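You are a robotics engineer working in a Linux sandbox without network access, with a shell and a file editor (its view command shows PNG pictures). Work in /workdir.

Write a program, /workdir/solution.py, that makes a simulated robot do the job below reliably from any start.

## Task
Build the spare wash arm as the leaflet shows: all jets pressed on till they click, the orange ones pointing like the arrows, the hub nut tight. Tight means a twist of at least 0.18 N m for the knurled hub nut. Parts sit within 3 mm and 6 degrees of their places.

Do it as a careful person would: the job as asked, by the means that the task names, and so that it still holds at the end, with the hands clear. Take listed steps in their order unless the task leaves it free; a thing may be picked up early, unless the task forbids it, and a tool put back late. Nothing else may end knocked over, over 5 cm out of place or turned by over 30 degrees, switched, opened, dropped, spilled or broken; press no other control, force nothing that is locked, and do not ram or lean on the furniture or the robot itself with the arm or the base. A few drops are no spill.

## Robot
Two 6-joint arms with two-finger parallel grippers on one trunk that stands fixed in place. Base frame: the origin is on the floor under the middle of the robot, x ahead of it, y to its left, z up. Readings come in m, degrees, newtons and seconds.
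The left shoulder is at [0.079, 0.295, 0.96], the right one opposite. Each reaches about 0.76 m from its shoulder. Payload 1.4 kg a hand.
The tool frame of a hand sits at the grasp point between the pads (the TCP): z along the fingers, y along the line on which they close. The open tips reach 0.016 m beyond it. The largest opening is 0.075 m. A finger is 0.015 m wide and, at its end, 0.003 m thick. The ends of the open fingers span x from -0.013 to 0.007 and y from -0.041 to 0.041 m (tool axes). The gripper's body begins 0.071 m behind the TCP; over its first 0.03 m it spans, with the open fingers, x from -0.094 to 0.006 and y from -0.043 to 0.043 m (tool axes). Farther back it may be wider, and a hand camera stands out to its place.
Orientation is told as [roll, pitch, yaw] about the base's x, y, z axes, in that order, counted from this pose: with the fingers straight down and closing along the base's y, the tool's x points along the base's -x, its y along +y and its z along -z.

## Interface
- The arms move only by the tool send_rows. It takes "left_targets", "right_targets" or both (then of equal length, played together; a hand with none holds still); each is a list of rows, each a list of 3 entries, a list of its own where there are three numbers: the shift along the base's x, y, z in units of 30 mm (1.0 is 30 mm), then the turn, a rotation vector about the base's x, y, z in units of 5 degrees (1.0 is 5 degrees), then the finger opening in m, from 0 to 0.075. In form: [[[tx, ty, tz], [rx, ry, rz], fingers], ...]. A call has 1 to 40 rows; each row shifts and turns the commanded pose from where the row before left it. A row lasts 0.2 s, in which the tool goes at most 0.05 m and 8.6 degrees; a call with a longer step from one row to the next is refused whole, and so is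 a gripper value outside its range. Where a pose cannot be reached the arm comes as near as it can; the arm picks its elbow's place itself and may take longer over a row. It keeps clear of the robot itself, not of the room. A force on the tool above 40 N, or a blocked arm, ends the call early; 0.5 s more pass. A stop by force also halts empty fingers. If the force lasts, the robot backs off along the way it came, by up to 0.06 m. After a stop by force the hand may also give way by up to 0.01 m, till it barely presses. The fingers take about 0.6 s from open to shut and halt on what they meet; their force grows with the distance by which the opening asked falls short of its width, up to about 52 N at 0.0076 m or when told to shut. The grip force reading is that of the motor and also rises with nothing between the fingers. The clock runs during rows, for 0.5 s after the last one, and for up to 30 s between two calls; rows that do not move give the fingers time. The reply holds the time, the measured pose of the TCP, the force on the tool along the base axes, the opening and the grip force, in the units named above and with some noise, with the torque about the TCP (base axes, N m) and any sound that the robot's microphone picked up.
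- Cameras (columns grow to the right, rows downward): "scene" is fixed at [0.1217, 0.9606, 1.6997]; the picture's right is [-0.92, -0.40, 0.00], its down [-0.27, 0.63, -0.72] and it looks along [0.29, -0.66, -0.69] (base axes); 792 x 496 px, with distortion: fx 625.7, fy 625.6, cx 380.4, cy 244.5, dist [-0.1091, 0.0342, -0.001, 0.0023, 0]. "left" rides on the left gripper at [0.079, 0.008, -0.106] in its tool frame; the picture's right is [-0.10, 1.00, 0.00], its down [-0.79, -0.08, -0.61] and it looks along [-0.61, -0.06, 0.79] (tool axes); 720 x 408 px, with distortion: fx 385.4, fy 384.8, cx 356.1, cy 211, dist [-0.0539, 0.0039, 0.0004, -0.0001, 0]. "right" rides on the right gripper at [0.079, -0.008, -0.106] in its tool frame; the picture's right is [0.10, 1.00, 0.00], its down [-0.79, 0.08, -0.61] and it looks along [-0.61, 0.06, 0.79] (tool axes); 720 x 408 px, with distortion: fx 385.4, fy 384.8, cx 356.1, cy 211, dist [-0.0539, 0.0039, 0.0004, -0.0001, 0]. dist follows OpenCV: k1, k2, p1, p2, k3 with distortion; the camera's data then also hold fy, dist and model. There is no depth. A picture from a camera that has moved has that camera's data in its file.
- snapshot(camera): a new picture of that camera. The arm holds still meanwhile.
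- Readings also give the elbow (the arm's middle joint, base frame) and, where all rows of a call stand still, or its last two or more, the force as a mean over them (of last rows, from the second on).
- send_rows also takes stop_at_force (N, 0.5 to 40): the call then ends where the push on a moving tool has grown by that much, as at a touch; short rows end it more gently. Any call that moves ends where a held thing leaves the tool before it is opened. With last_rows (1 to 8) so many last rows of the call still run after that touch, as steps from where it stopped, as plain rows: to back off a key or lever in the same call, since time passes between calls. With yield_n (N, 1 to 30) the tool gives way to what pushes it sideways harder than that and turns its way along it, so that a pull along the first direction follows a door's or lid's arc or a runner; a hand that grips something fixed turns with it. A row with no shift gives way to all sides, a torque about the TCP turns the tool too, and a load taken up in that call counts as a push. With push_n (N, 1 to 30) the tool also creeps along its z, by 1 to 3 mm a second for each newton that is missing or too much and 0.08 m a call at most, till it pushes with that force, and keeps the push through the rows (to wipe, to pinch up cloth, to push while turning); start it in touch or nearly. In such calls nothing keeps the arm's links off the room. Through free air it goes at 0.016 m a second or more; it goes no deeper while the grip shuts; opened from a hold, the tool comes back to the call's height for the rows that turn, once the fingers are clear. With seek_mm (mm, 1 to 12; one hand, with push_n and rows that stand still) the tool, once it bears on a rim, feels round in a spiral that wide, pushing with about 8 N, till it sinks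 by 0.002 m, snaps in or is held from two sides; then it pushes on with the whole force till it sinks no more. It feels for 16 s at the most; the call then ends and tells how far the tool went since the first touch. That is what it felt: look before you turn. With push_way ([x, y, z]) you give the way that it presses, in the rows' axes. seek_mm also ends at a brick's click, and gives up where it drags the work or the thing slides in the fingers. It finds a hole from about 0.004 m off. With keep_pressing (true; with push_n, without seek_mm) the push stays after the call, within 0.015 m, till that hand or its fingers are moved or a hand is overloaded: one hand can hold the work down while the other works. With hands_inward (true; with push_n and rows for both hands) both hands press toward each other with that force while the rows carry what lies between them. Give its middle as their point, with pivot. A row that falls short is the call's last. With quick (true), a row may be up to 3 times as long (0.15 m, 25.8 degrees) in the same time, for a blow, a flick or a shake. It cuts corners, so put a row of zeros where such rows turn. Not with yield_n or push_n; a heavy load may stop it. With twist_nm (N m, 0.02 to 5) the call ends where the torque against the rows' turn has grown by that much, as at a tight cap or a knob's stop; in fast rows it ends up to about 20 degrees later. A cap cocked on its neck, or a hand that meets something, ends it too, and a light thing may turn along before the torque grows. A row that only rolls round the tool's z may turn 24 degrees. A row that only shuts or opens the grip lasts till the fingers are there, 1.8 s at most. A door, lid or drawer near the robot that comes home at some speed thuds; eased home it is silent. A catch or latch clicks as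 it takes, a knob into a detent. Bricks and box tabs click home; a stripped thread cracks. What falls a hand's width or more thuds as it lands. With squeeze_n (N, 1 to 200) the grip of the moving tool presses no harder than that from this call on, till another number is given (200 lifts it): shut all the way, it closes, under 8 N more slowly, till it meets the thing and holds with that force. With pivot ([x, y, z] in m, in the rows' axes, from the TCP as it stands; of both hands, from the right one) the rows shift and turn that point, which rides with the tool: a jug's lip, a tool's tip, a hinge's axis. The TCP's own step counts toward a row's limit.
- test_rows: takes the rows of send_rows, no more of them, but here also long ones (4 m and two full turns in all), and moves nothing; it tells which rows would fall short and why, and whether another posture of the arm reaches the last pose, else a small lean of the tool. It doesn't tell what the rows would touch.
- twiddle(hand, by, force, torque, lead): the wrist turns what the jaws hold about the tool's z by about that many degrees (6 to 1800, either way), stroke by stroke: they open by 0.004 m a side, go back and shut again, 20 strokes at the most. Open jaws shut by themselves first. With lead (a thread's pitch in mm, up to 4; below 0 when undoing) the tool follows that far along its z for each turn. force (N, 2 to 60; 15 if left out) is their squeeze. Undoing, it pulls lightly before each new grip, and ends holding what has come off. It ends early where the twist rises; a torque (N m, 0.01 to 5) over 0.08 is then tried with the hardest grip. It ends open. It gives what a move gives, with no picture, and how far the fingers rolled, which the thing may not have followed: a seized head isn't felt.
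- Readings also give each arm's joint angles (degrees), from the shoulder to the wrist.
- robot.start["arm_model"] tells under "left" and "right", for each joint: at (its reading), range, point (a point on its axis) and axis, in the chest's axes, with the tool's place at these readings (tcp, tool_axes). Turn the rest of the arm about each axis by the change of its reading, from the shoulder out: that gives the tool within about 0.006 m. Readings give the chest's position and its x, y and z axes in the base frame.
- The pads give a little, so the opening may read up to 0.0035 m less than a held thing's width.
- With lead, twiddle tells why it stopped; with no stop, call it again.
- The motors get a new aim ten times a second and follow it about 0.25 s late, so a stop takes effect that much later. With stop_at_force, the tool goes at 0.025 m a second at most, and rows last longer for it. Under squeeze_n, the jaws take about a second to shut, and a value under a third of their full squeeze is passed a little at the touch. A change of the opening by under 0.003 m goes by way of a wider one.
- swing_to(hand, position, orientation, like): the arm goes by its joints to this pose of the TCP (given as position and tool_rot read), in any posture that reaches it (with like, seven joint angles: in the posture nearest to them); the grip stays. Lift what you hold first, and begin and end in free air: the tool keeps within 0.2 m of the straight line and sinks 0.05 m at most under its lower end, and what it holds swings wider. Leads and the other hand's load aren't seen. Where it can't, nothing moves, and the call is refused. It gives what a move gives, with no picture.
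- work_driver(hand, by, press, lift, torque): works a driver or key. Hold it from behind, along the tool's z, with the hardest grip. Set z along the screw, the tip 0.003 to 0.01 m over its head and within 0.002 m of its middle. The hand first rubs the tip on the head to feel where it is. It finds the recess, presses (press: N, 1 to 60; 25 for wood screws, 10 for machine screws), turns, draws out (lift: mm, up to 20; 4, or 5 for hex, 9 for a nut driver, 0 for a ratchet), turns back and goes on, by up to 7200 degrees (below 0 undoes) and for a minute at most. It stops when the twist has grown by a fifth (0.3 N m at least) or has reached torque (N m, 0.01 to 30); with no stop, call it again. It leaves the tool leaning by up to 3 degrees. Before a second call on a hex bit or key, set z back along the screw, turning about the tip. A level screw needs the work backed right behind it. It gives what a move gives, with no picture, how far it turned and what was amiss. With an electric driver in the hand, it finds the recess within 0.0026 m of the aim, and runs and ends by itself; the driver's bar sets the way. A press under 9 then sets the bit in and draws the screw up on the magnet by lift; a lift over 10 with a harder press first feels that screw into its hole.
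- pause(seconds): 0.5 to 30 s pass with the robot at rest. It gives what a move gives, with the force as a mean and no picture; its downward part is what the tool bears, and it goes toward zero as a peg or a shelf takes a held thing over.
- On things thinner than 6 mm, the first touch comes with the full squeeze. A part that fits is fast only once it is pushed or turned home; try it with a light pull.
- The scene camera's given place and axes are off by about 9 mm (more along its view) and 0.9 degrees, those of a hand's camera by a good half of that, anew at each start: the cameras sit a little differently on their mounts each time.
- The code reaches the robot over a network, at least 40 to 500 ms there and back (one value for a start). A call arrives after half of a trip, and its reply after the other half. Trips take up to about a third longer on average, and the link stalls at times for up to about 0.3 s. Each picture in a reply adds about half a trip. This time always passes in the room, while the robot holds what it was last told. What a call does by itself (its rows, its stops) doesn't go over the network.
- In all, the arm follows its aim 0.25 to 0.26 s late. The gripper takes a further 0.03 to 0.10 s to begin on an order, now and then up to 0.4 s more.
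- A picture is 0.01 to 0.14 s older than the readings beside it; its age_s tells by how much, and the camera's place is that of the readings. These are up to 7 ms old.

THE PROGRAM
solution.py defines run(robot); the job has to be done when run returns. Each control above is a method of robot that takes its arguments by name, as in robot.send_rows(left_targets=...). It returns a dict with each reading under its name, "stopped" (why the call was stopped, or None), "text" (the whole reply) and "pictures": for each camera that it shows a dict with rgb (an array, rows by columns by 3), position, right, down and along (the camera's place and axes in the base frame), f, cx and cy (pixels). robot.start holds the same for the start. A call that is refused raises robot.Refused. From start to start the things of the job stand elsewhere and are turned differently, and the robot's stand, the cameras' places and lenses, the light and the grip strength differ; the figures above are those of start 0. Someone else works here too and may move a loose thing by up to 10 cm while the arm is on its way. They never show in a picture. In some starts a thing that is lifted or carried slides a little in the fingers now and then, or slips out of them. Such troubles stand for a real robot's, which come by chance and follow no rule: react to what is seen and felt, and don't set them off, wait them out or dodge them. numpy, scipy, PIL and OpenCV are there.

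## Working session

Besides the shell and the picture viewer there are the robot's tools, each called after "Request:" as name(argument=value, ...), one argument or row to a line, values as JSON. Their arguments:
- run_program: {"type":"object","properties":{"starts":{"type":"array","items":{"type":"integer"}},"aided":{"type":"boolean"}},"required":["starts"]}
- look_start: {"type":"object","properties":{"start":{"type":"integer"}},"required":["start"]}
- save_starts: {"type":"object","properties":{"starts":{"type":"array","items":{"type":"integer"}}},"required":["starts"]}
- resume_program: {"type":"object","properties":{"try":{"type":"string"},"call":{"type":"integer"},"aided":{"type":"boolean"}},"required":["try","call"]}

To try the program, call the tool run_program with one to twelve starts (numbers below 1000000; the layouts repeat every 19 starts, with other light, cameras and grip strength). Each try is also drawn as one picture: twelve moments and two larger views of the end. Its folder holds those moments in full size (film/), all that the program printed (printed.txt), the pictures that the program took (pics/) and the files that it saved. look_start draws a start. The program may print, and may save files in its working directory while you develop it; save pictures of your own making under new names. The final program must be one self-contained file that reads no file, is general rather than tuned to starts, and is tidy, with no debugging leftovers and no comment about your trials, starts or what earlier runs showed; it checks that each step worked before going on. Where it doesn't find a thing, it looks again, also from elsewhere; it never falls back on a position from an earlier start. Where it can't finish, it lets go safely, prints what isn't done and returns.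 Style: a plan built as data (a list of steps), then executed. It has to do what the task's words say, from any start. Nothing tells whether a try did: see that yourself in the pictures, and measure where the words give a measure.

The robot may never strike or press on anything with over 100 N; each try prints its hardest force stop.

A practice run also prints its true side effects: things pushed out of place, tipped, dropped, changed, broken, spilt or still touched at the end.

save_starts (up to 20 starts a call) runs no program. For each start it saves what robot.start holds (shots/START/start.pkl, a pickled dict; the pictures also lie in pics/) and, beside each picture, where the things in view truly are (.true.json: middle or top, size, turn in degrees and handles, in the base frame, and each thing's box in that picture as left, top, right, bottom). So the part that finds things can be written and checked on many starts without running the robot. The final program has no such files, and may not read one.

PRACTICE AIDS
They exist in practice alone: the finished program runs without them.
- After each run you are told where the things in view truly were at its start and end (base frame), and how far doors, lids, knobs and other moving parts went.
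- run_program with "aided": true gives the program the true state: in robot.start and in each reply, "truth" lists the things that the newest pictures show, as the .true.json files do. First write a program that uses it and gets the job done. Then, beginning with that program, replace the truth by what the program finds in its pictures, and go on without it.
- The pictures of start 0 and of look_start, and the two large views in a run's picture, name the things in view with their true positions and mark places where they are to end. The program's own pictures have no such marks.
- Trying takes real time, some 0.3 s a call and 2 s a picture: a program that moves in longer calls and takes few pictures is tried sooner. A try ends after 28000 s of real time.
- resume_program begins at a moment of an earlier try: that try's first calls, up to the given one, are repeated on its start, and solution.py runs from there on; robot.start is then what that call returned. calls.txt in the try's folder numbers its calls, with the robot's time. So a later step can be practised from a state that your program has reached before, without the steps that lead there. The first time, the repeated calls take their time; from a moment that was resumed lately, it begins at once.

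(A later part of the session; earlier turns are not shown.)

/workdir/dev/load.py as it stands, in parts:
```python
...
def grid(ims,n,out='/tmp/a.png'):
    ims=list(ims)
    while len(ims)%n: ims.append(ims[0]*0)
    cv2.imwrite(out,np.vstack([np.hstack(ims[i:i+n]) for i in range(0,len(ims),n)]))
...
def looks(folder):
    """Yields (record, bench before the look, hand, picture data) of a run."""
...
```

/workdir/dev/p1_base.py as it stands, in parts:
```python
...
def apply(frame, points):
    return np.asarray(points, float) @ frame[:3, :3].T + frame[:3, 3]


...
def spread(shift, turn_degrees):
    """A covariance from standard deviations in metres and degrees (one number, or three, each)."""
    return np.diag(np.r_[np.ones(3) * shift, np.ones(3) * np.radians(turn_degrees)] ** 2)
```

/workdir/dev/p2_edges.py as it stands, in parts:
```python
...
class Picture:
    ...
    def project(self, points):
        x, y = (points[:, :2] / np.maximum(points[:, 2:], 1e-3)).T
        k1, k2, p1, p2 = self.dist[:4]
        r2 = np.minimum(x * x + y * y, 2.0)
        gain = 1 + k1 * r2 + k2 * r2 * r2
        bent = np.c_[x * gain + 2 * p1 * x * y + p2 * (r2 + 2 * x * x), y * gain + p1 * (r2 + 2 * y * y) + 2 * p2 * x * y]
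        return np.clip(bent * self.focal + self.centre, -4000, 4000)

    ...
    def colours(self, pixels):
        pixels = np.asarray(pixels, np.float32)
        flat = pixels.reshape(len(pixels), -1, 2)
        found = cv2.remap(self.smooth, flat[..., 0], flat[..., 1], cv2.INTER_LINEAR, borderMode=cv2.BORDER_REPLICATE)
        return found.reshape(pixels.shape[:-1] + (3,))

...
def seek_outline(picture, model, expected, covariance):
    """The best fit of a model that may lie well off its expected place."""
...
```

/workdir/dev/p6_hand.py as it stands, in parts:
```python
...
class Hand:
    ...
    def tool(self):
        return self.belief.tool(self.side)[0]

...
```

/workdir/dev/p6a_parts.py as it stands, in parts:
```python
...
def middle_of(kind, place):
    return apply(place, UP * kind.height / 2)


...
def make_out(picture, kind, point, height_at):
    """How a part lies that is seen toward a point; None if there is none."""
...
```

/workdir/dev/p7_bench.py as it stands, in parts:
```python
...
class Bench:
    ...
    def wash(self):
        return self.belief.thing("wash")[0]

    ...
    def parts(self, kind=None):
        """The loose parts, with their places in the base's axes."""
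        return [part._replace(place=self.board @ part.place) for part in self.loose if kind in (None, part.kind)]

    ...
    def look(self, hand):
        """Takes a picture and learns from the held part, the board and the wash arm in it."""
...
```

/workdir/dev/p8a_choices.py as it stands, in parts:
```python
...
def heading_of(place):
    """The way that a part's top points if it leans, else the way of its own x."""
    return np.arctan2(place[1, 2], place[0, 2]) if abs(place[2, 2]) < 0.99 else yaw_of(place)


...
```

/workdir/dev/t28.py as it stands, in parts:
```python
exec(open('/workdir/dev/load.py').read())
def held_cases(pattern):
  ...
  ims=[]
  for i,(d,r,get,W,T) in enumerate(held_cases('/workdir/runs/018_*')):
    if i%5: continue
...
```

View /tmp/a.png

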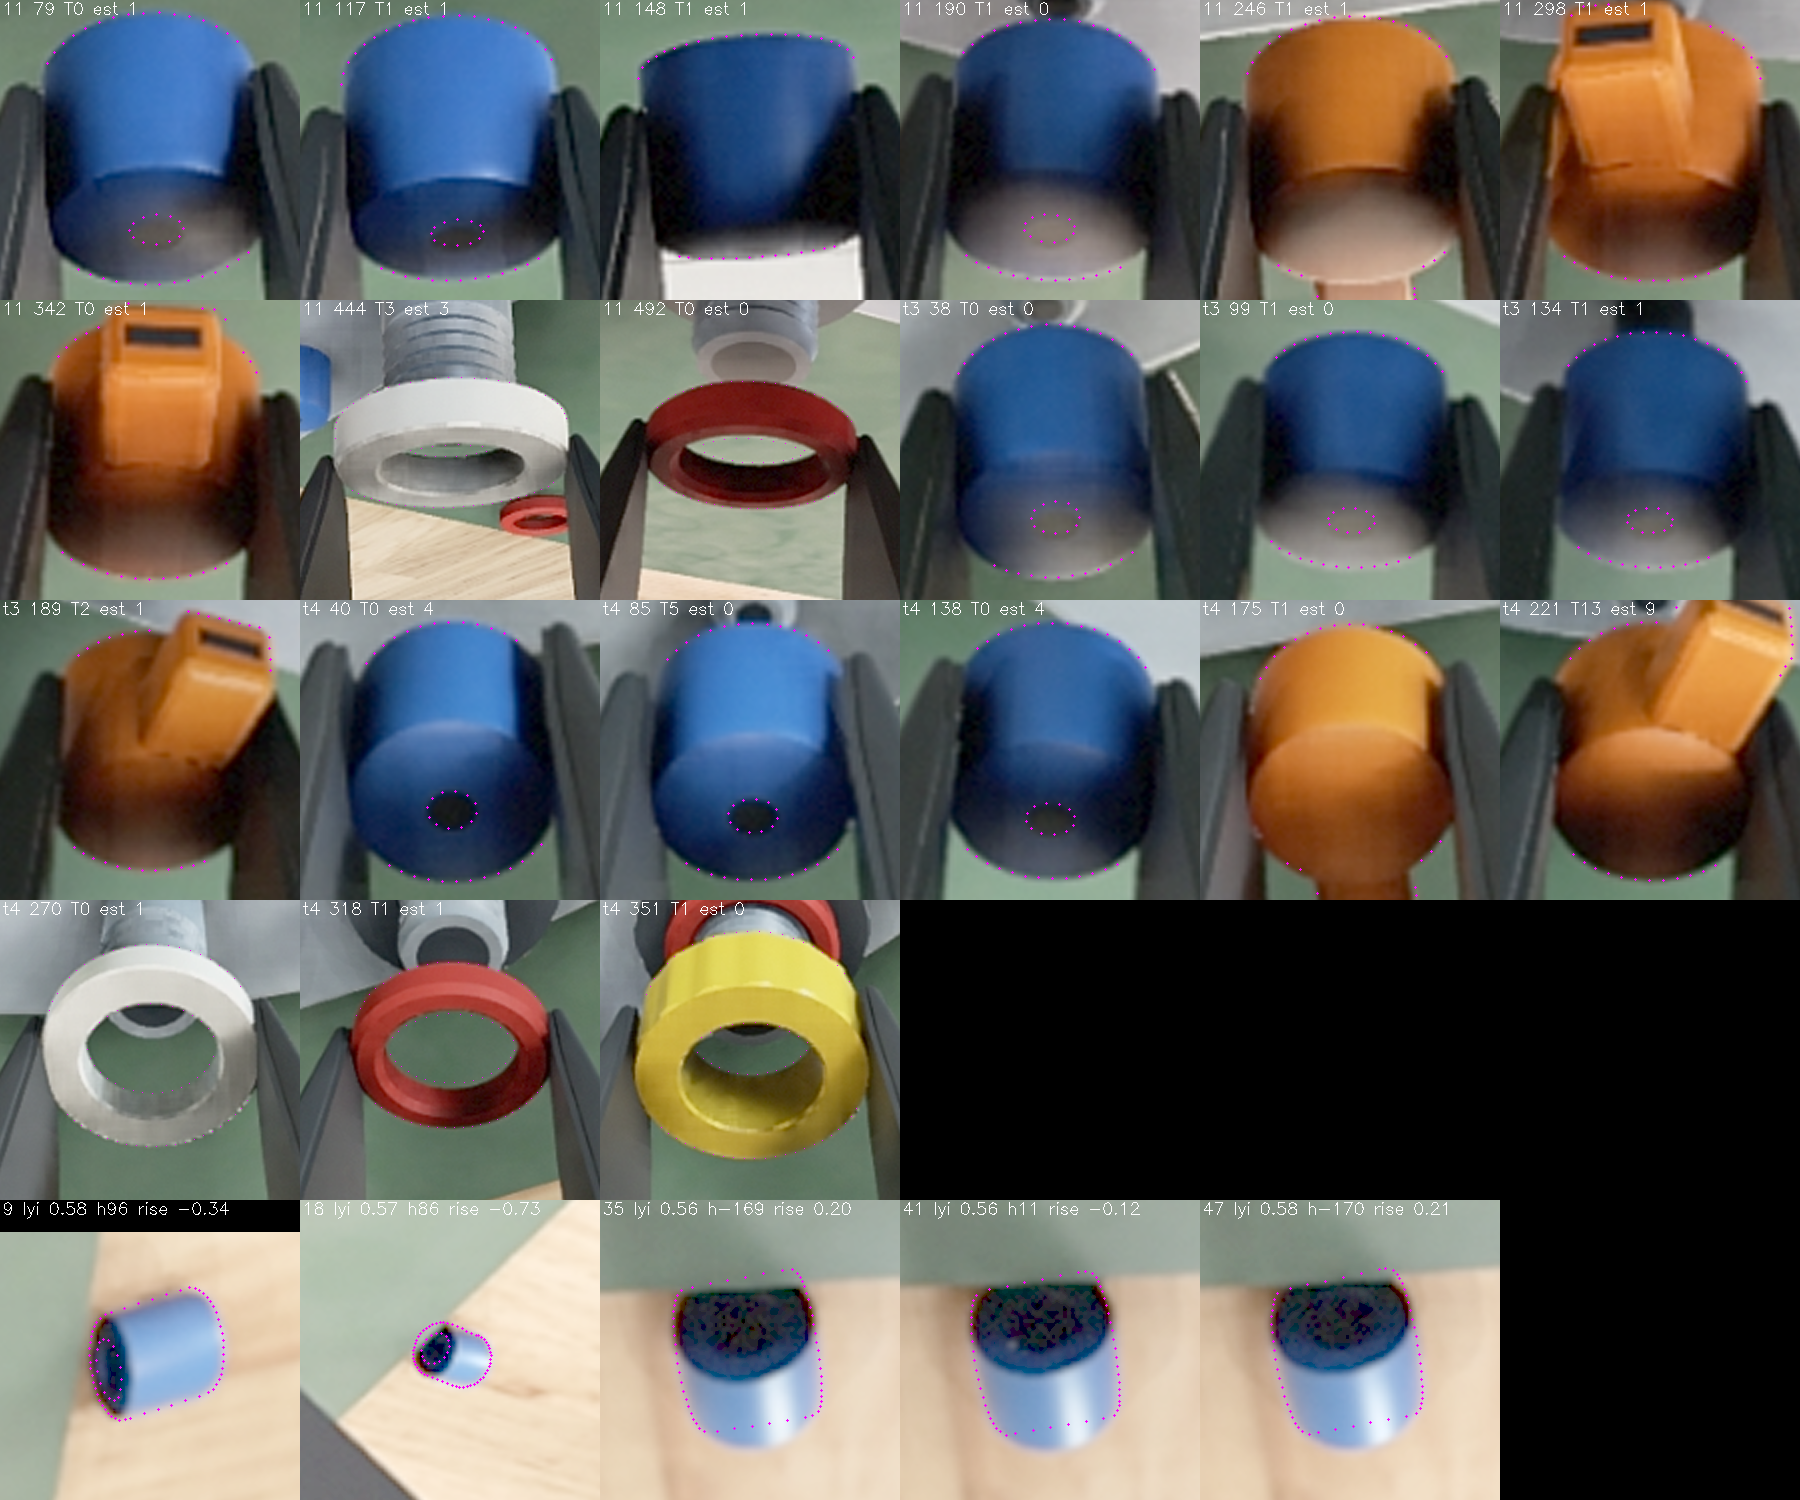

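```bash
cd /workdir/runs; sed -n '/drive jet 2/,/bring the hub/p' 018_start4/log.txt | cut -c1-150 | grep -v "'lean_on\|'trim"; sed -n '/drive jet 2/,/TROUBLE 574/p' 018_start11/log.txt | cut -c1-150 | grep -v "look_at" | head -150
```

```text
press on drive jet 2 [191 calls 294s cpu 39]
  pick 191 right drive jet flat 0.89 [307.01 104.89 749.49] h-68 cost 1.3 y112 t5 -> y0 t5 False
    width 0.0173
         200 ['go'] [ 2.16 -1.41 39.09  0.26 -0.35  0.86] F [-0.2 -0.5 -0.7]
      look 201 [  4.32   0.58  43.01   0.94  -2.65 -14.53] true ['[174.0 -9.0 68] y-16 T1']
  TROUBLE 201 the drive jet sits badly in the fingers
         202 ['relax'] [  3.02   0.46  45.52   1.02  -2.43 -14.52] F [1.2 0.7 0.6]
  pick 210 right drive jet flat 0.73 [ 438.05 -166.66  749.04] h162 cost 0.6 y-18 t5 -> y0 t5 False
      fit 214 wash 0.74 209 0.8
    width 0.0175
         218 ['go'] [-0.65  1.99 39.15  0.08  0.41  0.3 ] F [-2.3 -1.5  0. ]
      look 219 [  0.45   2.28  39.56   0.03 -12.52   2.11] true ['[175.0 -4.0 65] y-18 T1']
         220 ['line'] [ 0.9  -0.5  20.94  0.19 -0.46  0.25] F [ 2.7  0.4 -0.3]
      fit 221 wash 0.74 242 1.0
      look 221 [  0.54  -0.69  21.81  -1.     9.21 -17.91] true ['[172.0 -6.0 45] y-20 T13']
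      look 224 [ 1.35 -0.59 15.73 -0.46  6.4   0.07] true ['[174.0 -6.0 39] y-3 T11']
    lined 226 [-0.69 -0.57 10.3  -0.32  6.59  0.47] inhand [  1.47  -0.27   1.12   0.35  -4.36 -15.2 ]
         231 ['line'] [-0.44 -0.12 21.97 -0.16 -0.17  0.05] F [-3.4 -0.4 -0.2]
      look 232 [-1.5   0.26 21.41 -0.11  0.85 -0.85] true ['[175.0 -4.0 46] y-3 T4']
      look 235 [-0.71  0.45 15.12  0.01  0.1  -0.04] true ['[175.0 -5.0 39] y-3 T4']
    lined 235 [-0.71  0.45 15.12  0.01  0.1  -0.04] inhand [  0.98  -0.13   0.63   0.52  -3.74 -15.92]
      > 239 heard: snap
    pressed True [ 0.35  0.12 -1.76] y16 t8 -0.1 F 9.7
         243 ['relax'] [ 0.03  0.04 -0.37  0.09 -0.74 -0.13] F [-1.7  0.3  0.6]
    inspect 246 drive jet [-0.63 -0.13 -1.39  0.19 -0.74 -1.79] 16.0 ['[174.0 -5.0 24] y-3 T0', '[-175.0 5.0 24] y180 T0']
bring the hub within reach [246 calls 384s cpu 51]
press on drive jet 2 [269 calls 424s cpu 54]
  pick 269 right drive jet flat 0.90 [ 509.36 -287.63  750.91] h56 cost 3.1 y46 t-0 -> y90 t-0 [ 504.83 -278.35  750.98]
    width 0.0177
  pick 284 right drive jet flat 0.93 [ 502.82 -276.66  750.92] h102 cost 2.0 y-78 t20 -> y1 t20 False
    width 0.0175
         292 ['go'] [-0.13 -0.32 38.61 -0.25 -0.08  0.18] F [-2.1 -0.2  0.2]
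      look 293 [ 1.87 -0.43 40.72  0.24 -1.49  9.48] true ['[175.0 -8.0 65] y12 T0']
         294 ['line'] [-1.38 -0.6  22.73 -0.18  0.27  0.36] F [ 0.  -0.9  0.1]
      fit 295 wash 0.71 245 1.3
      look 295 [-1.94 -0.51 23.16 -0.18  5.41 -4.72] true ['[175.0 -5.0 47] y3 T2']
         296 ['trim'] [ 1.34 -0.23 18.74  0.15  4.38 -1.61] F [-1.4 -1.2  0.4]
         297 ['trim'] [-0.47 -0.38 14.95  0.23  4.6  -0.4 ] F [-1.4  0.1  0.7]
      fit 298 wash 0.7 233 0.8
      look 298 [ 0.84 -0.43 16.1   0.48 -0.8   4.81] true ['[175.0 -7.0 40] y7 T1']
         299 ['trim'] [-0.2  -0.54 13.71  0.05 -0.54  1.13] F [ 0.7  0.  -0.7]
    lined 299 [-0.2  -0.54 13.71  0.05 -0.54  1.13] inhand [ 2.13  0.3   1.7   0.53 -1.57  9.59]
         300 ['trim'] [-1.55 -0.23  7.68  0.13 -0.6   0.27] F [-3.  -0.3  1.3]
         301 ['lean_on'] [-1.65 -0.24  7.57  0.13 -0.6   0.27] F [-1.7  0.2  2.3]
         302 ['lean_on'] [-1.83 -0.46  7.38  0.07 -0.58  0.23] F [-1.5 -0.2  3.9]
         303 ['lean_on'] [-2.22 -0.47  7.29  0.06 -0.43  0.24] F [-1.4 -0.5  4.1]
         304 ['line'] [ 1.85  0.67 18.56  0.2  -0.71 -0.11] F [ 2.1  0.3 -0.7]
      fit 305 wash 0.72 232 0.7
      look 305 [ 2.23  0.77 18.28  0.08 -0.56  0.39] true ['[176.0 -8.0 42] y2 T1']
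         306 ['trim'] [ 0.94  0.36 17.69 -0.03 -0.3   0.32] F [-1.  -0.6  0. ]
         307 ['trim'] [-1.8  -0.05 17.85 -0.12  0.32  0.29] F [-0.3 -0.1  0.5]
      fit 308 wash 0.7 240 0.8
      look 308 [-1.77 -0.13 18.82  0.    0.17 -0.28] true ['[175.0 -4.0 43] y2 T2']
         309 ['trim'] [-1.61 -0.33 17.29 -0.05  0.1  -0.27] F [-0.3 -0.2  0.5]
         310 ['trim'] [ 1.43  0.33 10.85  0.15 -0.82 -0.26] F [-3.  -0.3 -0.3]
         311 ['trim'] [-1.05 -0.1  11.54  0.05 -0.27 -0.26] F [-0.4  0.5 -0.1]
         312 ['trim'] [ 2.25  0.53 12.49  0.21 -1.08 -0.27] F [-2.3 -0.2 -0.1]
         313 ['trim'] [-1.95 -0.36 14.64  0.01 -0.19 -0.24] F [-1.9 -0.9  0.1]
    lined 313 [-1.95 -0.36 14.64  0.01 -0.19 -0.24] inhand [ 2.18  0.28  1.75  0.59 -1.53  9.64]
         314 ['trim'] [-2.3  -0.36  7.77  0.06 -0.4  -0.26] F [-1.5  0.1  1.8]
         315 ['lean_on'] [-3.75 -0.6   7.67  0.01 -0.07 -0.24] F [-0.1 -0.1  2.9]
         316 ['lean_on'] [-4.26 -0.62  7.24  0.02  0.02 -0.25] F [ 0.6 -0.4  4.2]
         317 ['lean_on'] [-4.83 -0.82  7.16 -0.04  0.14 -0.24] F [0.  1.  4.7]
         318 ['line'] [-2.28  0.27 21.11 -0.    0.38 -0.03] F [ 1.5  0.1 -0.7]
      fit 319 wash 0.72 244 0.5
      look 319 [-1.71  0.61 21.4  -0.02  0.46  0.18] true ['[176.0 -5.0 45] y3 T2']
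         320 ['trim'] [-1.81  0.38 19.34 -0.06  0.37  0.21] F [-4.1  0.  -0.4]
         321 ['trim'] [-2.32  0.14 15.25 -0.13  0.27 -0.14] F [-4.3 -0.1  0.4]
      fit 322 wash 0.68 229 1.2
      look 322 [-4.04  0.46 14.6  -0.43  1.48  1.47] true ['[175.0 -4.0 39] y2 T2']
      fit 322 wash 0.69 230 0.9
  TROUBLE 322 the wash arm is not where it was
         323 ['relax'] [-5.8   0.08 14.21 -0.5   1.8   1.49] F [-0.2  1.   0. ]
         324 ['line'] [-5.25  0.22 66.9  -0.45  1.69  1.49] F [-1.   0.3 -1.3]
      fit 326 wash 0.71 454 0.9
      fit 328 wash 0.72 379 0.6
  pick 333 right drive jet flat 0.84 [ 500.15 -141.44  750.93] h-156 cost 1.4 y24 t20 -> y1 t20 False
      fit 337 wash 0.74 405 0.7
    width 0.0179
         341 ['go'] [-0.6   0.91 38.08  0.05 -0.06  0.13] F [-4.8 -1.   0.4]
      look 342 [-0.88  1.24 39.83  0.06 -1.1   1.63] true ['[176.0 -5.0 64] y1 T0']
         343 ['line'] [-0.18  1.93 21.24 -0.12 -0.01 -0.18] F [ 2.6  0.7 -0.3]
      fit 344 wash 0.74 247 0.7
      look 344 [ 0.5   2.23 21.28 -0.05 -0.32 -1.56] true ['[177.0 -7.0 46] y-1 T1']
         345 ['trim'] [-1.44 -0.2  20.76 -0.63  0.08 -0.57] F [-1.4  0.5  0.6]
         346 ['trim'] [-1.13 -0.02 18.17 -0.58 -0.06 -0.62] F [-1.1 -0.1  0.1]
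      fit 347 wash 0.72 243 0.6
      look 347 [-0.81 -0.15 18.66 -0.62 -0.18 -0.66] true ['[175.0 -5.0 43] y1 T1']
    lined 347 [-0.81 -0.15 18.66 -0.62 -0.18 -0.66] inhand [-0.42  0.17  0.95 -0.01 -1.23  0.23]
         348 ['trim'] [-0.52  0.09  6.12 -0.46 -0.71 -0.59] F [-2.7 -1.6  1.4]
         349 ['lean_on'] [-0.57  0.09  5.6  -0.46 -0.69 -0.56] F [-3.   0.2  1.2]
      > 350 heard: snap
         350 ['lean_on'] [-0.11  0.08 -0.16 -0.42 -1.01 -0.49] F [ 0.7  0.  -0.9]
         351 ['lean_on'] [-0.22  0.07 -1.03 -0.42 -1.   -0.47] F [-1.1 -0.2  5.1]
         352 ['lean_on'] [-0.25  0.07 -1.3  -0.42 -1.   -0.47] F [-1.4  0.3  6.4]
         353 ['lean_on'] [-0.52  0.06 -1.48 -0.43 -0.88 -0.49] F [-1.3  0.4  9.6]
    pressed True [ 0.52 -0.05 -1.48] y0 t20 -0.5 F 9.6
         354 ['relax'] [-0.68  0.07 -0.78 -0.43 -0.81 -0.5 ] F [-0.2 -0.2  1.8]
    inspect 357 drive jet [-0.31 -0.01 -0.88  0.16 -0.85  0.94] 16.0 ['[-175.0 6.0 24] y178 T0', '[175.0 -6.0 24] y1 T0']
bring the hub within reach [357 calls 570s cpu 79]
  pick 357 right bearing collar flat 0.88 [461.43 -23.89 750.84] h-1 cost 1.9 y-1 t5 -> y-20 t5 [ 534.01 -397.82  743.06]
      fit 361 wash 0.73 203 2.0
    width 0.0508
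  pick 373 right hub nut flat 0.89 [ 583.93 -278.1   751.33] h0 cost 2.9 y0 t15 -> y-20 t15 [ 489.99 -458.87  742.95]
      fit 375 wash 0.71 295 0.8
      fit 377 wash 0.62 209 0.5
    width 0.0406
  slide 389 [584.61 -29.74 750.87] -> [ 484.59 -138.97  751.06]
      fit 393 wash 0.75 398 1.2
    now [-0.2   1.4  -0.2   0.    0.   -0.21]
put on the slip ring [400 calls 648s cpu 89]
  pick 400 left slip ring leaning 0.93 [628.59 245.85 750.4 ] h91 cost 8.6 y-59 t35 -> y-10 t15 [573.16 203.15 750.86]
      fit 403 wash 0.72 442 1.8
      fit 405 board 0.65 152 1.4
      fit 405 wash 0.69 432 1.7
  TROUBLE 408 the fingers missed the slip ring
  pick 410 left slip ring leaning 0.88 [628.45 247.76 748.39] h91 cost 9.8 y-59 t35 -> y-10 t15 [572.29 204.18 750.33]
      fit 412 wash 0.73 442 1.1
  TROUBLE 412 the slip ring does not lie as noted
  pick 415 left slip ring flat 0.82 [655.94 274.28 742.16] h0 cost 4.9 y40 t40 -> y-49 t40 False
    settle 4.3
  TROUBLE 424 the fingers did not get down to the slip ring
  pick 426 left slip ring flat 0.77 [654.7  274.93 741.74] h-0 cost 5.2 y40 t40 -> y-49 t40 False
    settle 1.6
    width 0.0385
         438 ['go'] [-2.36  1.19 67.31 -0.68  0.59  1.39] F [ 0.7 -1.4  1. ]
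      fit 439 board 0.68 63 3.1
      look 439 [-3.05 -1.64 65.   -0.35 -0.41  1.08] true ['[-3.0 -2.0 85] y-84 T1']
         440 ['line'] [ 0.99  1.8  61.3  -0.01 -0.37  0.92] F [-1.5  1.7  0.9]
      fit 441 board 0.7 62 1.7
      look 441 [ 0.76  1.95 60.89 -0.09 -0.08  0.91] true ['[0.0 1.0 81] y-84 T1']
         442 ['trim'] [-0.25 -0.22 53.67 -1.    0.3   1.31] F [-1.   0.9  0.8]
         443 ['trim'] [-0.91 -0.96 46.81 -1.47  0.78  1.28] F [0.4 0.4 0.5]
      fit 444 board 0.68 67 2.1
      look 444 [-0.65 -0.58 46.3  -1.83  1.99  1.16] true ['[-1.0 -2.0 67] y-83 T3']
    lined 444 [-0.65 -0.58 46.3  -1.83  1.99  1.16] inhand [-0.71 -0.44 -0.99  0.36  0.06  0.  ]
         445 ['trim'] [ 0.46  0.58 40.96 -1.72  1.91  1.14] F [-2.   0.8 -0.1]
         446 ['lean_on'] [ 0.6   0.72 37.87 -1.76  1.95  1.14] F [-0.7  1.7  0.9]
         447 ['line'] [ 1.41  0.9   0.14  0.06 -0.07  0.78] F [-0.1 -0.7  1.4]
         448 ['lean_on'] [ 1.35  0.87 -0.05  0.06 -0.07  0.79] F [-0.3  0.2  1.3]
         449 ['lean_on'] [ 1.04  0.6  -0.33  0.06 -0.07  0.8 ] F [-0.8  0.7  1.9]
         450 ['lean_on'] [ 1.06  0.58 -0.6   0.07 -0.08  0.76] F [-2.6  1.4  3.1]
         451 ['lean_on'] [ 1.25  0.81 -0.62  0.08 -0.09  0.8 ] F [-2.7  4.   4.3]
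    pressed True [ 0.85 -1.22 -0.62] y-49 t37 0.8 F 4.3
         452 ['relax'] [ 0.52  0.14  1.84 -0.21  0.22  0.79] F [-2.3  3.4 -0.1]
    inspect 455 slip ring [-0.21 -0.17 -0.   -0.19 -0.06  0.  ] 16.0 ['[0.0 0.0 20] y-84 T0']
put on the bearing collar [455 calls 741s cpu 102]
  pick 455 right bearing collar flat 0.85 [ 532.46 -398.22  741.92] h0 cost 0.7 y-10 t5 -> y22 t5 False
      fit 458 board 0.72 30 2.4
    width 0.0507
         464 ['go'] [  0.25   0.87  63.66  -0.02   0.3  119.98] F [-0.7 -0.4 -0.5]
      look 465 [ -1.13   1.16  63.09   0.91  -0.81 120.07] true ['[-1.0 0.0 95] y117 T0']
         466 ['line'] [ -0.49  -0.14  51.83   0.14  -0.12 120.19] F [-0.7  0.4  0.2]
      look 467 [ -0.22  -0.38  51.82  -0.31   0.18 120.23] true ['[0.0 -1.0 83] y118 T1']
         468 ['trim'] [ -0.1   -0.42  43.84  -0.81   0.68 120.54] F [-3.7 -1.5 -0.3]
         469 ['trim'] [ -0.08   0.19  44.97  -0.79   0.57 120.65] F [-1.7 -0.7 -0.1]
      look 470 [ -0.1    0.71  44.72  -0.76   0.68 120.66] true ['[0.0 0.0 76] y118 T2']
    lined 470 [ -0.1    0.71  44.72  -0.76   0.68 120.66] inhand [ 0.96 -0.14 -0.06 -0.31 -0.94  0.  ]
         471 ['trim'] [ -0.19   0.39  32.83  -1.31   1.23 120.56] F [-2.9 -0.4 -0.8]
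         472 ['lean_on'] [ -0.23   0.65  28.32  -1.52   1.41 120.54] F [-0.8 -0.5  0.8]
         473 ['line'] [ -0.18   1.05   1.09  -0.    -0.04 120.26] F [ 0.6  0.3 -0.2]
         474 ['lean_on'] [ -0.53   1.91  -0.56   0.28  -0.28 120.24] F [0.4 0.1 0.5]
         475 ['lean_on'] [ -0.48   1.85  -1.75   0.37  -0.36 120.25] F [-1.  -0.5  2.8]
         476 ['lean_on'] [ -0.44   1.8   -1.94   0.37  -0.36 120.26] F [1.7 0.3 5.2]
    pressed True [ 1.79  0.49 -1.94] y22 t4 120.3 F 5.2
         477 ['relax'] [ -0.33   0.89  -1.29   0.15  -0.07 120.26] F [-2.   0.2  0. ]
    inspect 480 bearing collar [ 0.13  0.62 -1.31 -0.09  0.13 -0.  ] 24.0 ['[0.0 0.0 30] y118 T0']
put on the hub seal [480 calls 784s cpu 108]
  pick 480 right hub seal flat 0.79 [ 652.58 -278.45  750.39] h-0 cost 3.6 y-0 t30 -> y22 t30 False
    width 0.0355
         489 ['go'] [ -0.81  -0.45  55.61   0.29   0.22 110.44] F [ 1.6  1.5 -1.2]
      look 490 [ -0.98  -0.38  55.52  -0.02   0.26 110.46] true ['[0.0 -2.0 97] y-36 T0']
         491 ['line'] [ -0.34   0.23  37.    -0.25   0.14 110.35] F [0.5 0.3 0.4]
      look 492 [ -0.34  -0.06  37.74  -0.28   0.2  110.39] true ['[0.0 -1.0 79] y-36 T0']
         493 ['trim'] [ -0.46   0.58  33.3   -0.48   0.23 110.58] F [ 1.1 -0.4  0.7]
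         494 ['trim'] [  0.62  -2.28  28.52  -1.43   0.85 110.74] F [-1.1  0.1  0. ]
```

```bash
cd /workdir/runs; python - <<'E'
import cv2,numpy as np,glob
fs=['018_start3/o0244_trouble.jpg','018_start11/o0515_trouble.jpg','018_start11/o0408_trouble.jpg','018_start11/o0322_trouble.jpg']
ims=[cv2.imread(f)[:720,240:1200] for f in fs]
cv2.imwrite('/tmp/a.png',np.vstack([np.hstack(ims[:2]),np.hstack(ims[2:])]))
E
grep -B12 "TROUBLE 244" 018_start3/log.txt | cut -c1-150;grep -B4 "TROUBLE 515" 018_start11/log.txt | cut -c1-150; grep -B5 -A3 "TROUBLE 59" 018_start3/log.txt | cut -c1-150
```

```text
      fit 234 wash 0.74 487 0.6
      look 234 [-0.38  1.11 50.28 -0.04  0.28 49.02] true ['[0.0 1.0 71] y-57 T0']
         235 ['trim'] [-0.55  1.26 48.29 -0.1   0.31 48.76] F [ 0.4 -0.2  0.3]
         236 ['trim'] [ 0.13 -0.6  48.4  -0.5   0.34 48.74] F [-0.3  0.6 -0.5]
    lined 236 [ 0.13 -0.6  48.4  -0.5   0.34 48.74] inhand [ 0.64  1.13  1.07  0.32 -0.24  0.  ]
         237 ['trim'] [-0.16 -0.2  38.58 -1.12  0.39 48.72] F [-0.4 -1.4 -0.5]
         238 ['line'] [ 0.12  0.4  -0.13 -0.05  0.11 49.98] F [0.2 0.1 2.4]
         239 ['lean_on'] [ 0.09  0.44 -0.53 -0.06  0.06 49.97] F [ 0.1 -0.6  3.6]
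         240 ['lean_on'] [-0.52  0.43 -0.83 -0.06  0.07 49.98] F [-0.7 -1.2  6.5]
    pressed True [ 0.43  0.52 -0.83] y20 t14 50.0 F 6.5
         241 ['relax'] [-0.42  0.25 -0.17 -0.09  0.07 50.01] F [-1.1 -0.1  0.1]
    inspect 244 slip ring None 16.0 ['[0.0 0.0 20] y-56 T0']
  TROUBLE 244 the slip ring does not sit on its place
         511 ['lean_on'] [ -0.77   2.18  -1.85   0.48  -0.23 110.1 ] F [-1.1  0.5  6. ]
    pressed True [ 2.16  0.83 -1.85] y21 t31 110.1 F 6.0
         512 ['relax'] [ -0.95   2.51  -1.44   0.56  -0.29 110.13] F [0.7 1.1 2.2]
    inspect 515 hub seal None 36.0 ['[0.0 0.0 40] y-36 T0']
  TROUBLE 515 the hub seal does not sit on its place
         52 ['relax'] [ 0.17  0.43 -0.55 -0.19  0.4  80.34] F [0.  0.2 0.3]
    inspect 55 round jet [ 0.13  0.47 -1.17 -0.17  0.05  0.  ] 16.0 ['[-118.0 0.0 24] y129 T0']
press on round jet 2 [55 calls 93s cpu 17]
  pick 55 left round jet flat 0.88 [441.63 136.6  750.15] h-1 cost 1.6 y-21 t20 -> y-20 t20 False
      fit 59 wash 0.72 193 1.5
  TROUBLE 59 the round jet does not lie as noted
    look_at left [391.81 138.64 750.  ]
    look_at left [531.63  98.03 750.  ]
  pick 64 left round jet flat 0.89 [481.22  68.35 749.64] h0 cost 1.6 y-30 t20 -> y-20 t20 False
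--
    look_at right [ 548.83 -432.34  751.88]
    look_at right [ 530.06 -102.26  751.88]
    look_at right [ 619.69 -202.6   751.88]
    look_at right [420.43  -1.85 751.88]
    look_at right [590.43  -2.49 751.88]
  TROUBLE 599 no slip ring was found
    look_at right [ 530.05 -102.28  751.84]
    look_at right [ 389.91 -141.77  751.84]
    look_at right [ 529.31 -302.28  751.84]
```

View /tmp/a.png

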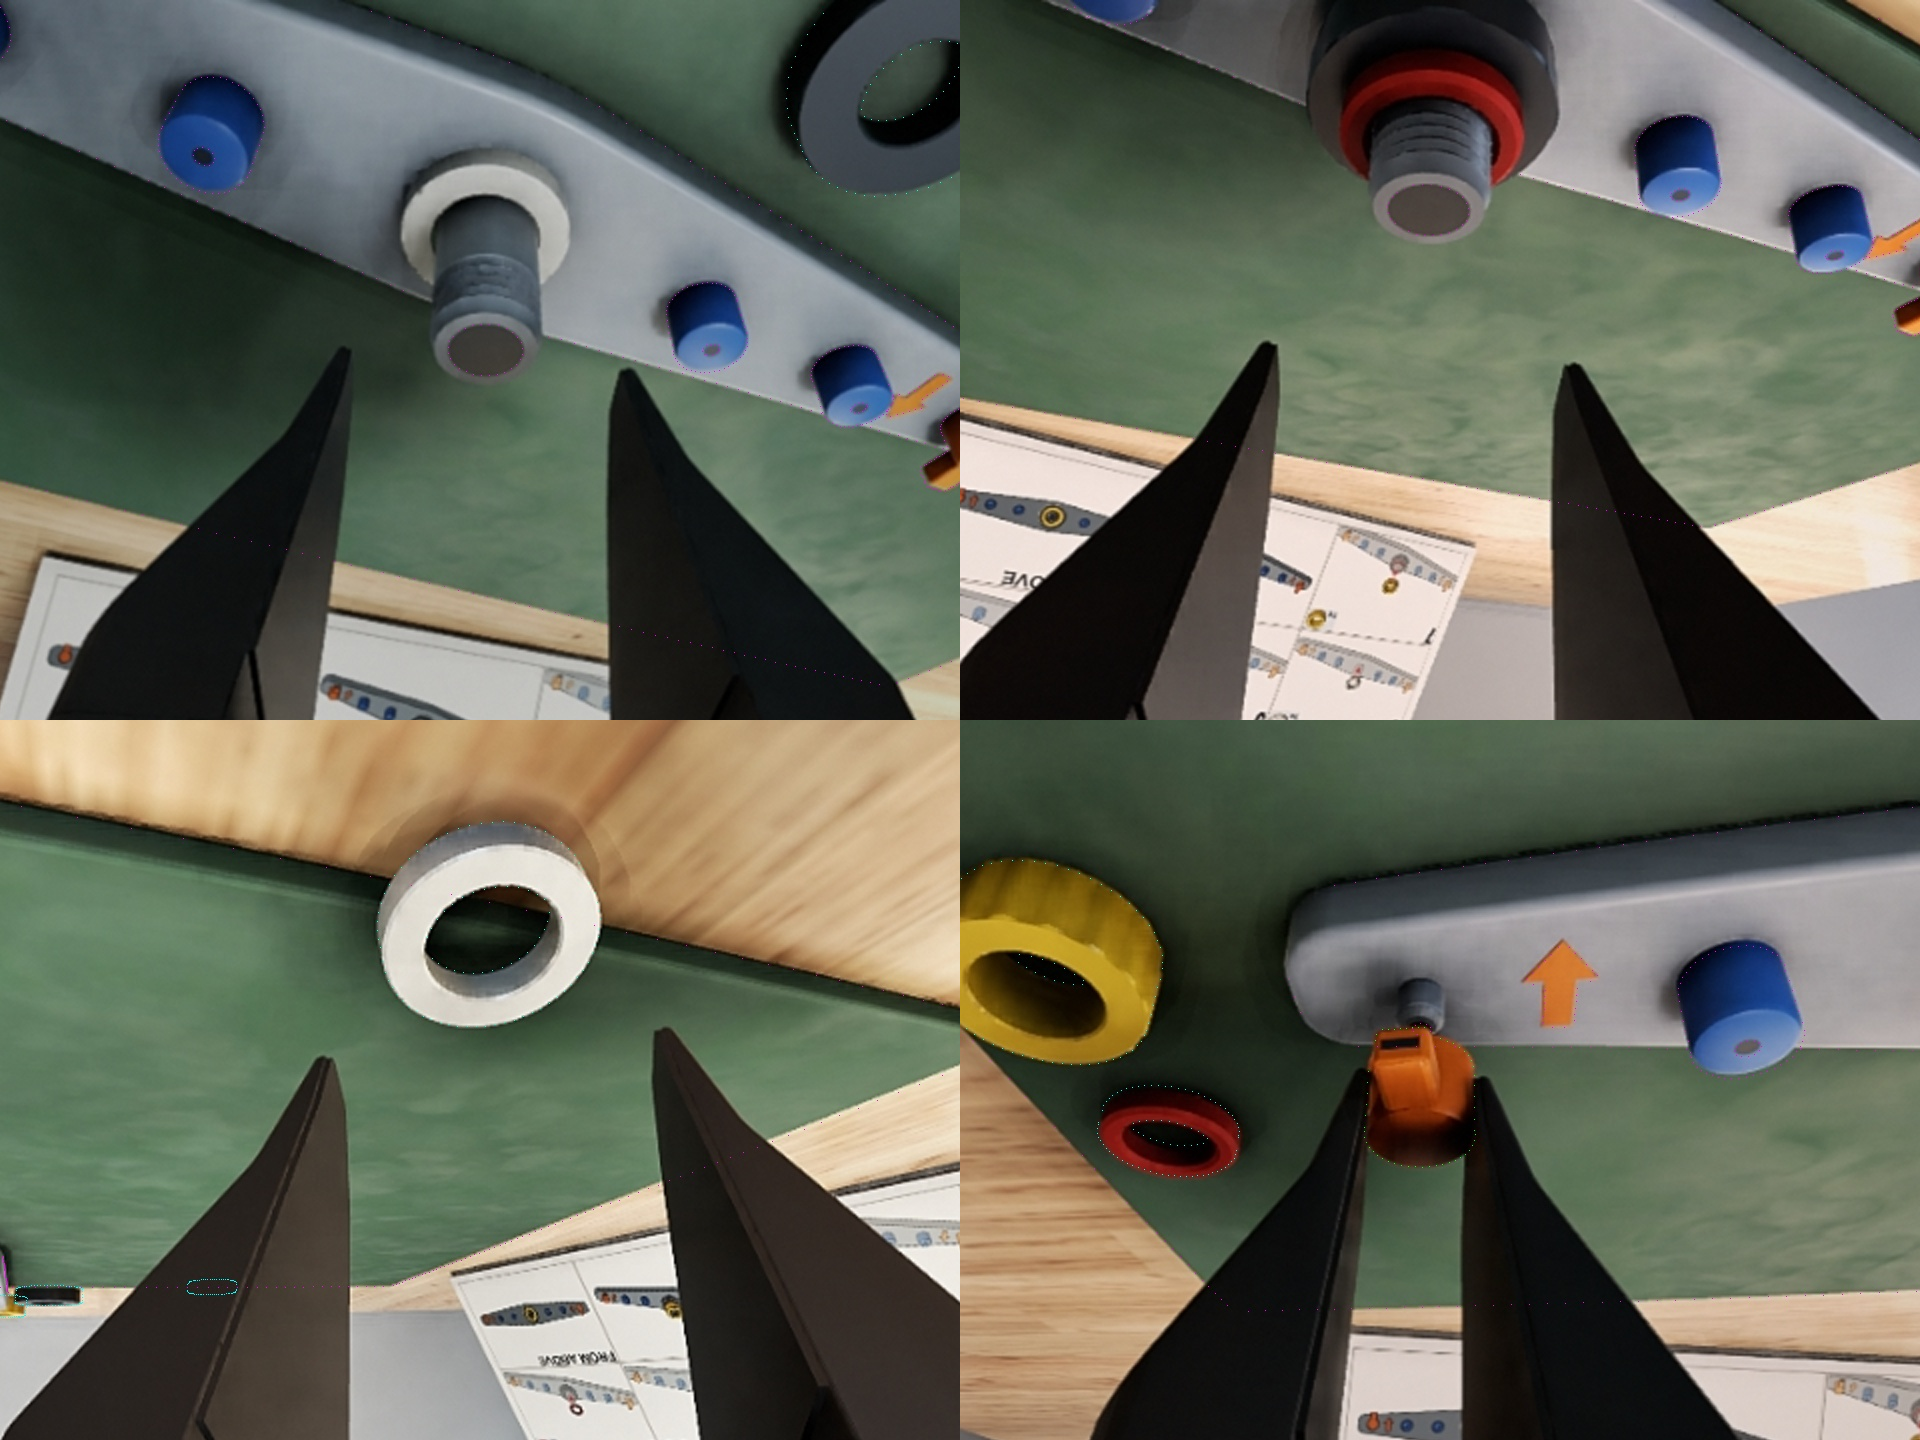

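```bash
cd /workdir/dev; cat > t29.py <<'E'
exec(open('/workdir/dev/load.py').read())
ims=[]
for d,ns in (('018_start11',(342,344,347,357,337,339)),('018_start3',(189,)),('018_start4',(235,246,195,214))):
  for r,get in looks('/workdir/runs/'+d):
    if r['n'] not in ns: continue
    b,h=get();p=b.look(h)
    if h.load: pl=inv(h.mount)@h.load.place
    elif r['n'] in(357,246):
        pl=inv(p.camera)@b.wash@b.mounted[-1][1];pl=seek_outline(p,partial(part_edges,DRIVE_JET),pl,spread((0.0008,0.0008,0.001),(0.3,0.3,1))).place
    else:
        q=min(b.parts(DRIVE_JET),key=lambda q:np.linalg.norm(q.place[:3,3]-h.tool[:3,3]));s=make_out(p,DRIVE_JET,middle_of(DRIVE_JET,q.place),b.height_at);pl=inv(p.camera)@s.place
        print(r['n'],np.degrees(heading_of(q.place)),np.degrees(heading_of(s.place)),s.score,[t['yaw']-90 for t in r['truth'] if t['name']=='drive jet'])
    y,z=np.meshgrid(np.arange(-150,150)*5e-5,0.0115-np.arange(-150,150)*5e-5)
    P=np.c_[np.full(y.size,0.0205),y.ravel(),z.ravel()];im=p.colours(p.project(apply(pl,P)).reshape(300,300,2))[...,::-1].astype(np.uint8).copy()
    for k in range(10,300,20): im[k,10::20]=255
    cv2.rectangle(im,(60,80),(240,220),(255,0,255));cv2.putText(im,str(r['n']),(2,14),0,0.55,(255,255,255));ims.append(im)
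grid(ims,5)
E
python t29.py
```

```text
337 -155.95379259195704 -156.27802846899266 0.7149389641670276 [-2.0, -157.0]
214 176.31862932641948 -177.2695981318675 0.6428117591796719 [-197.0, 0.0]
```

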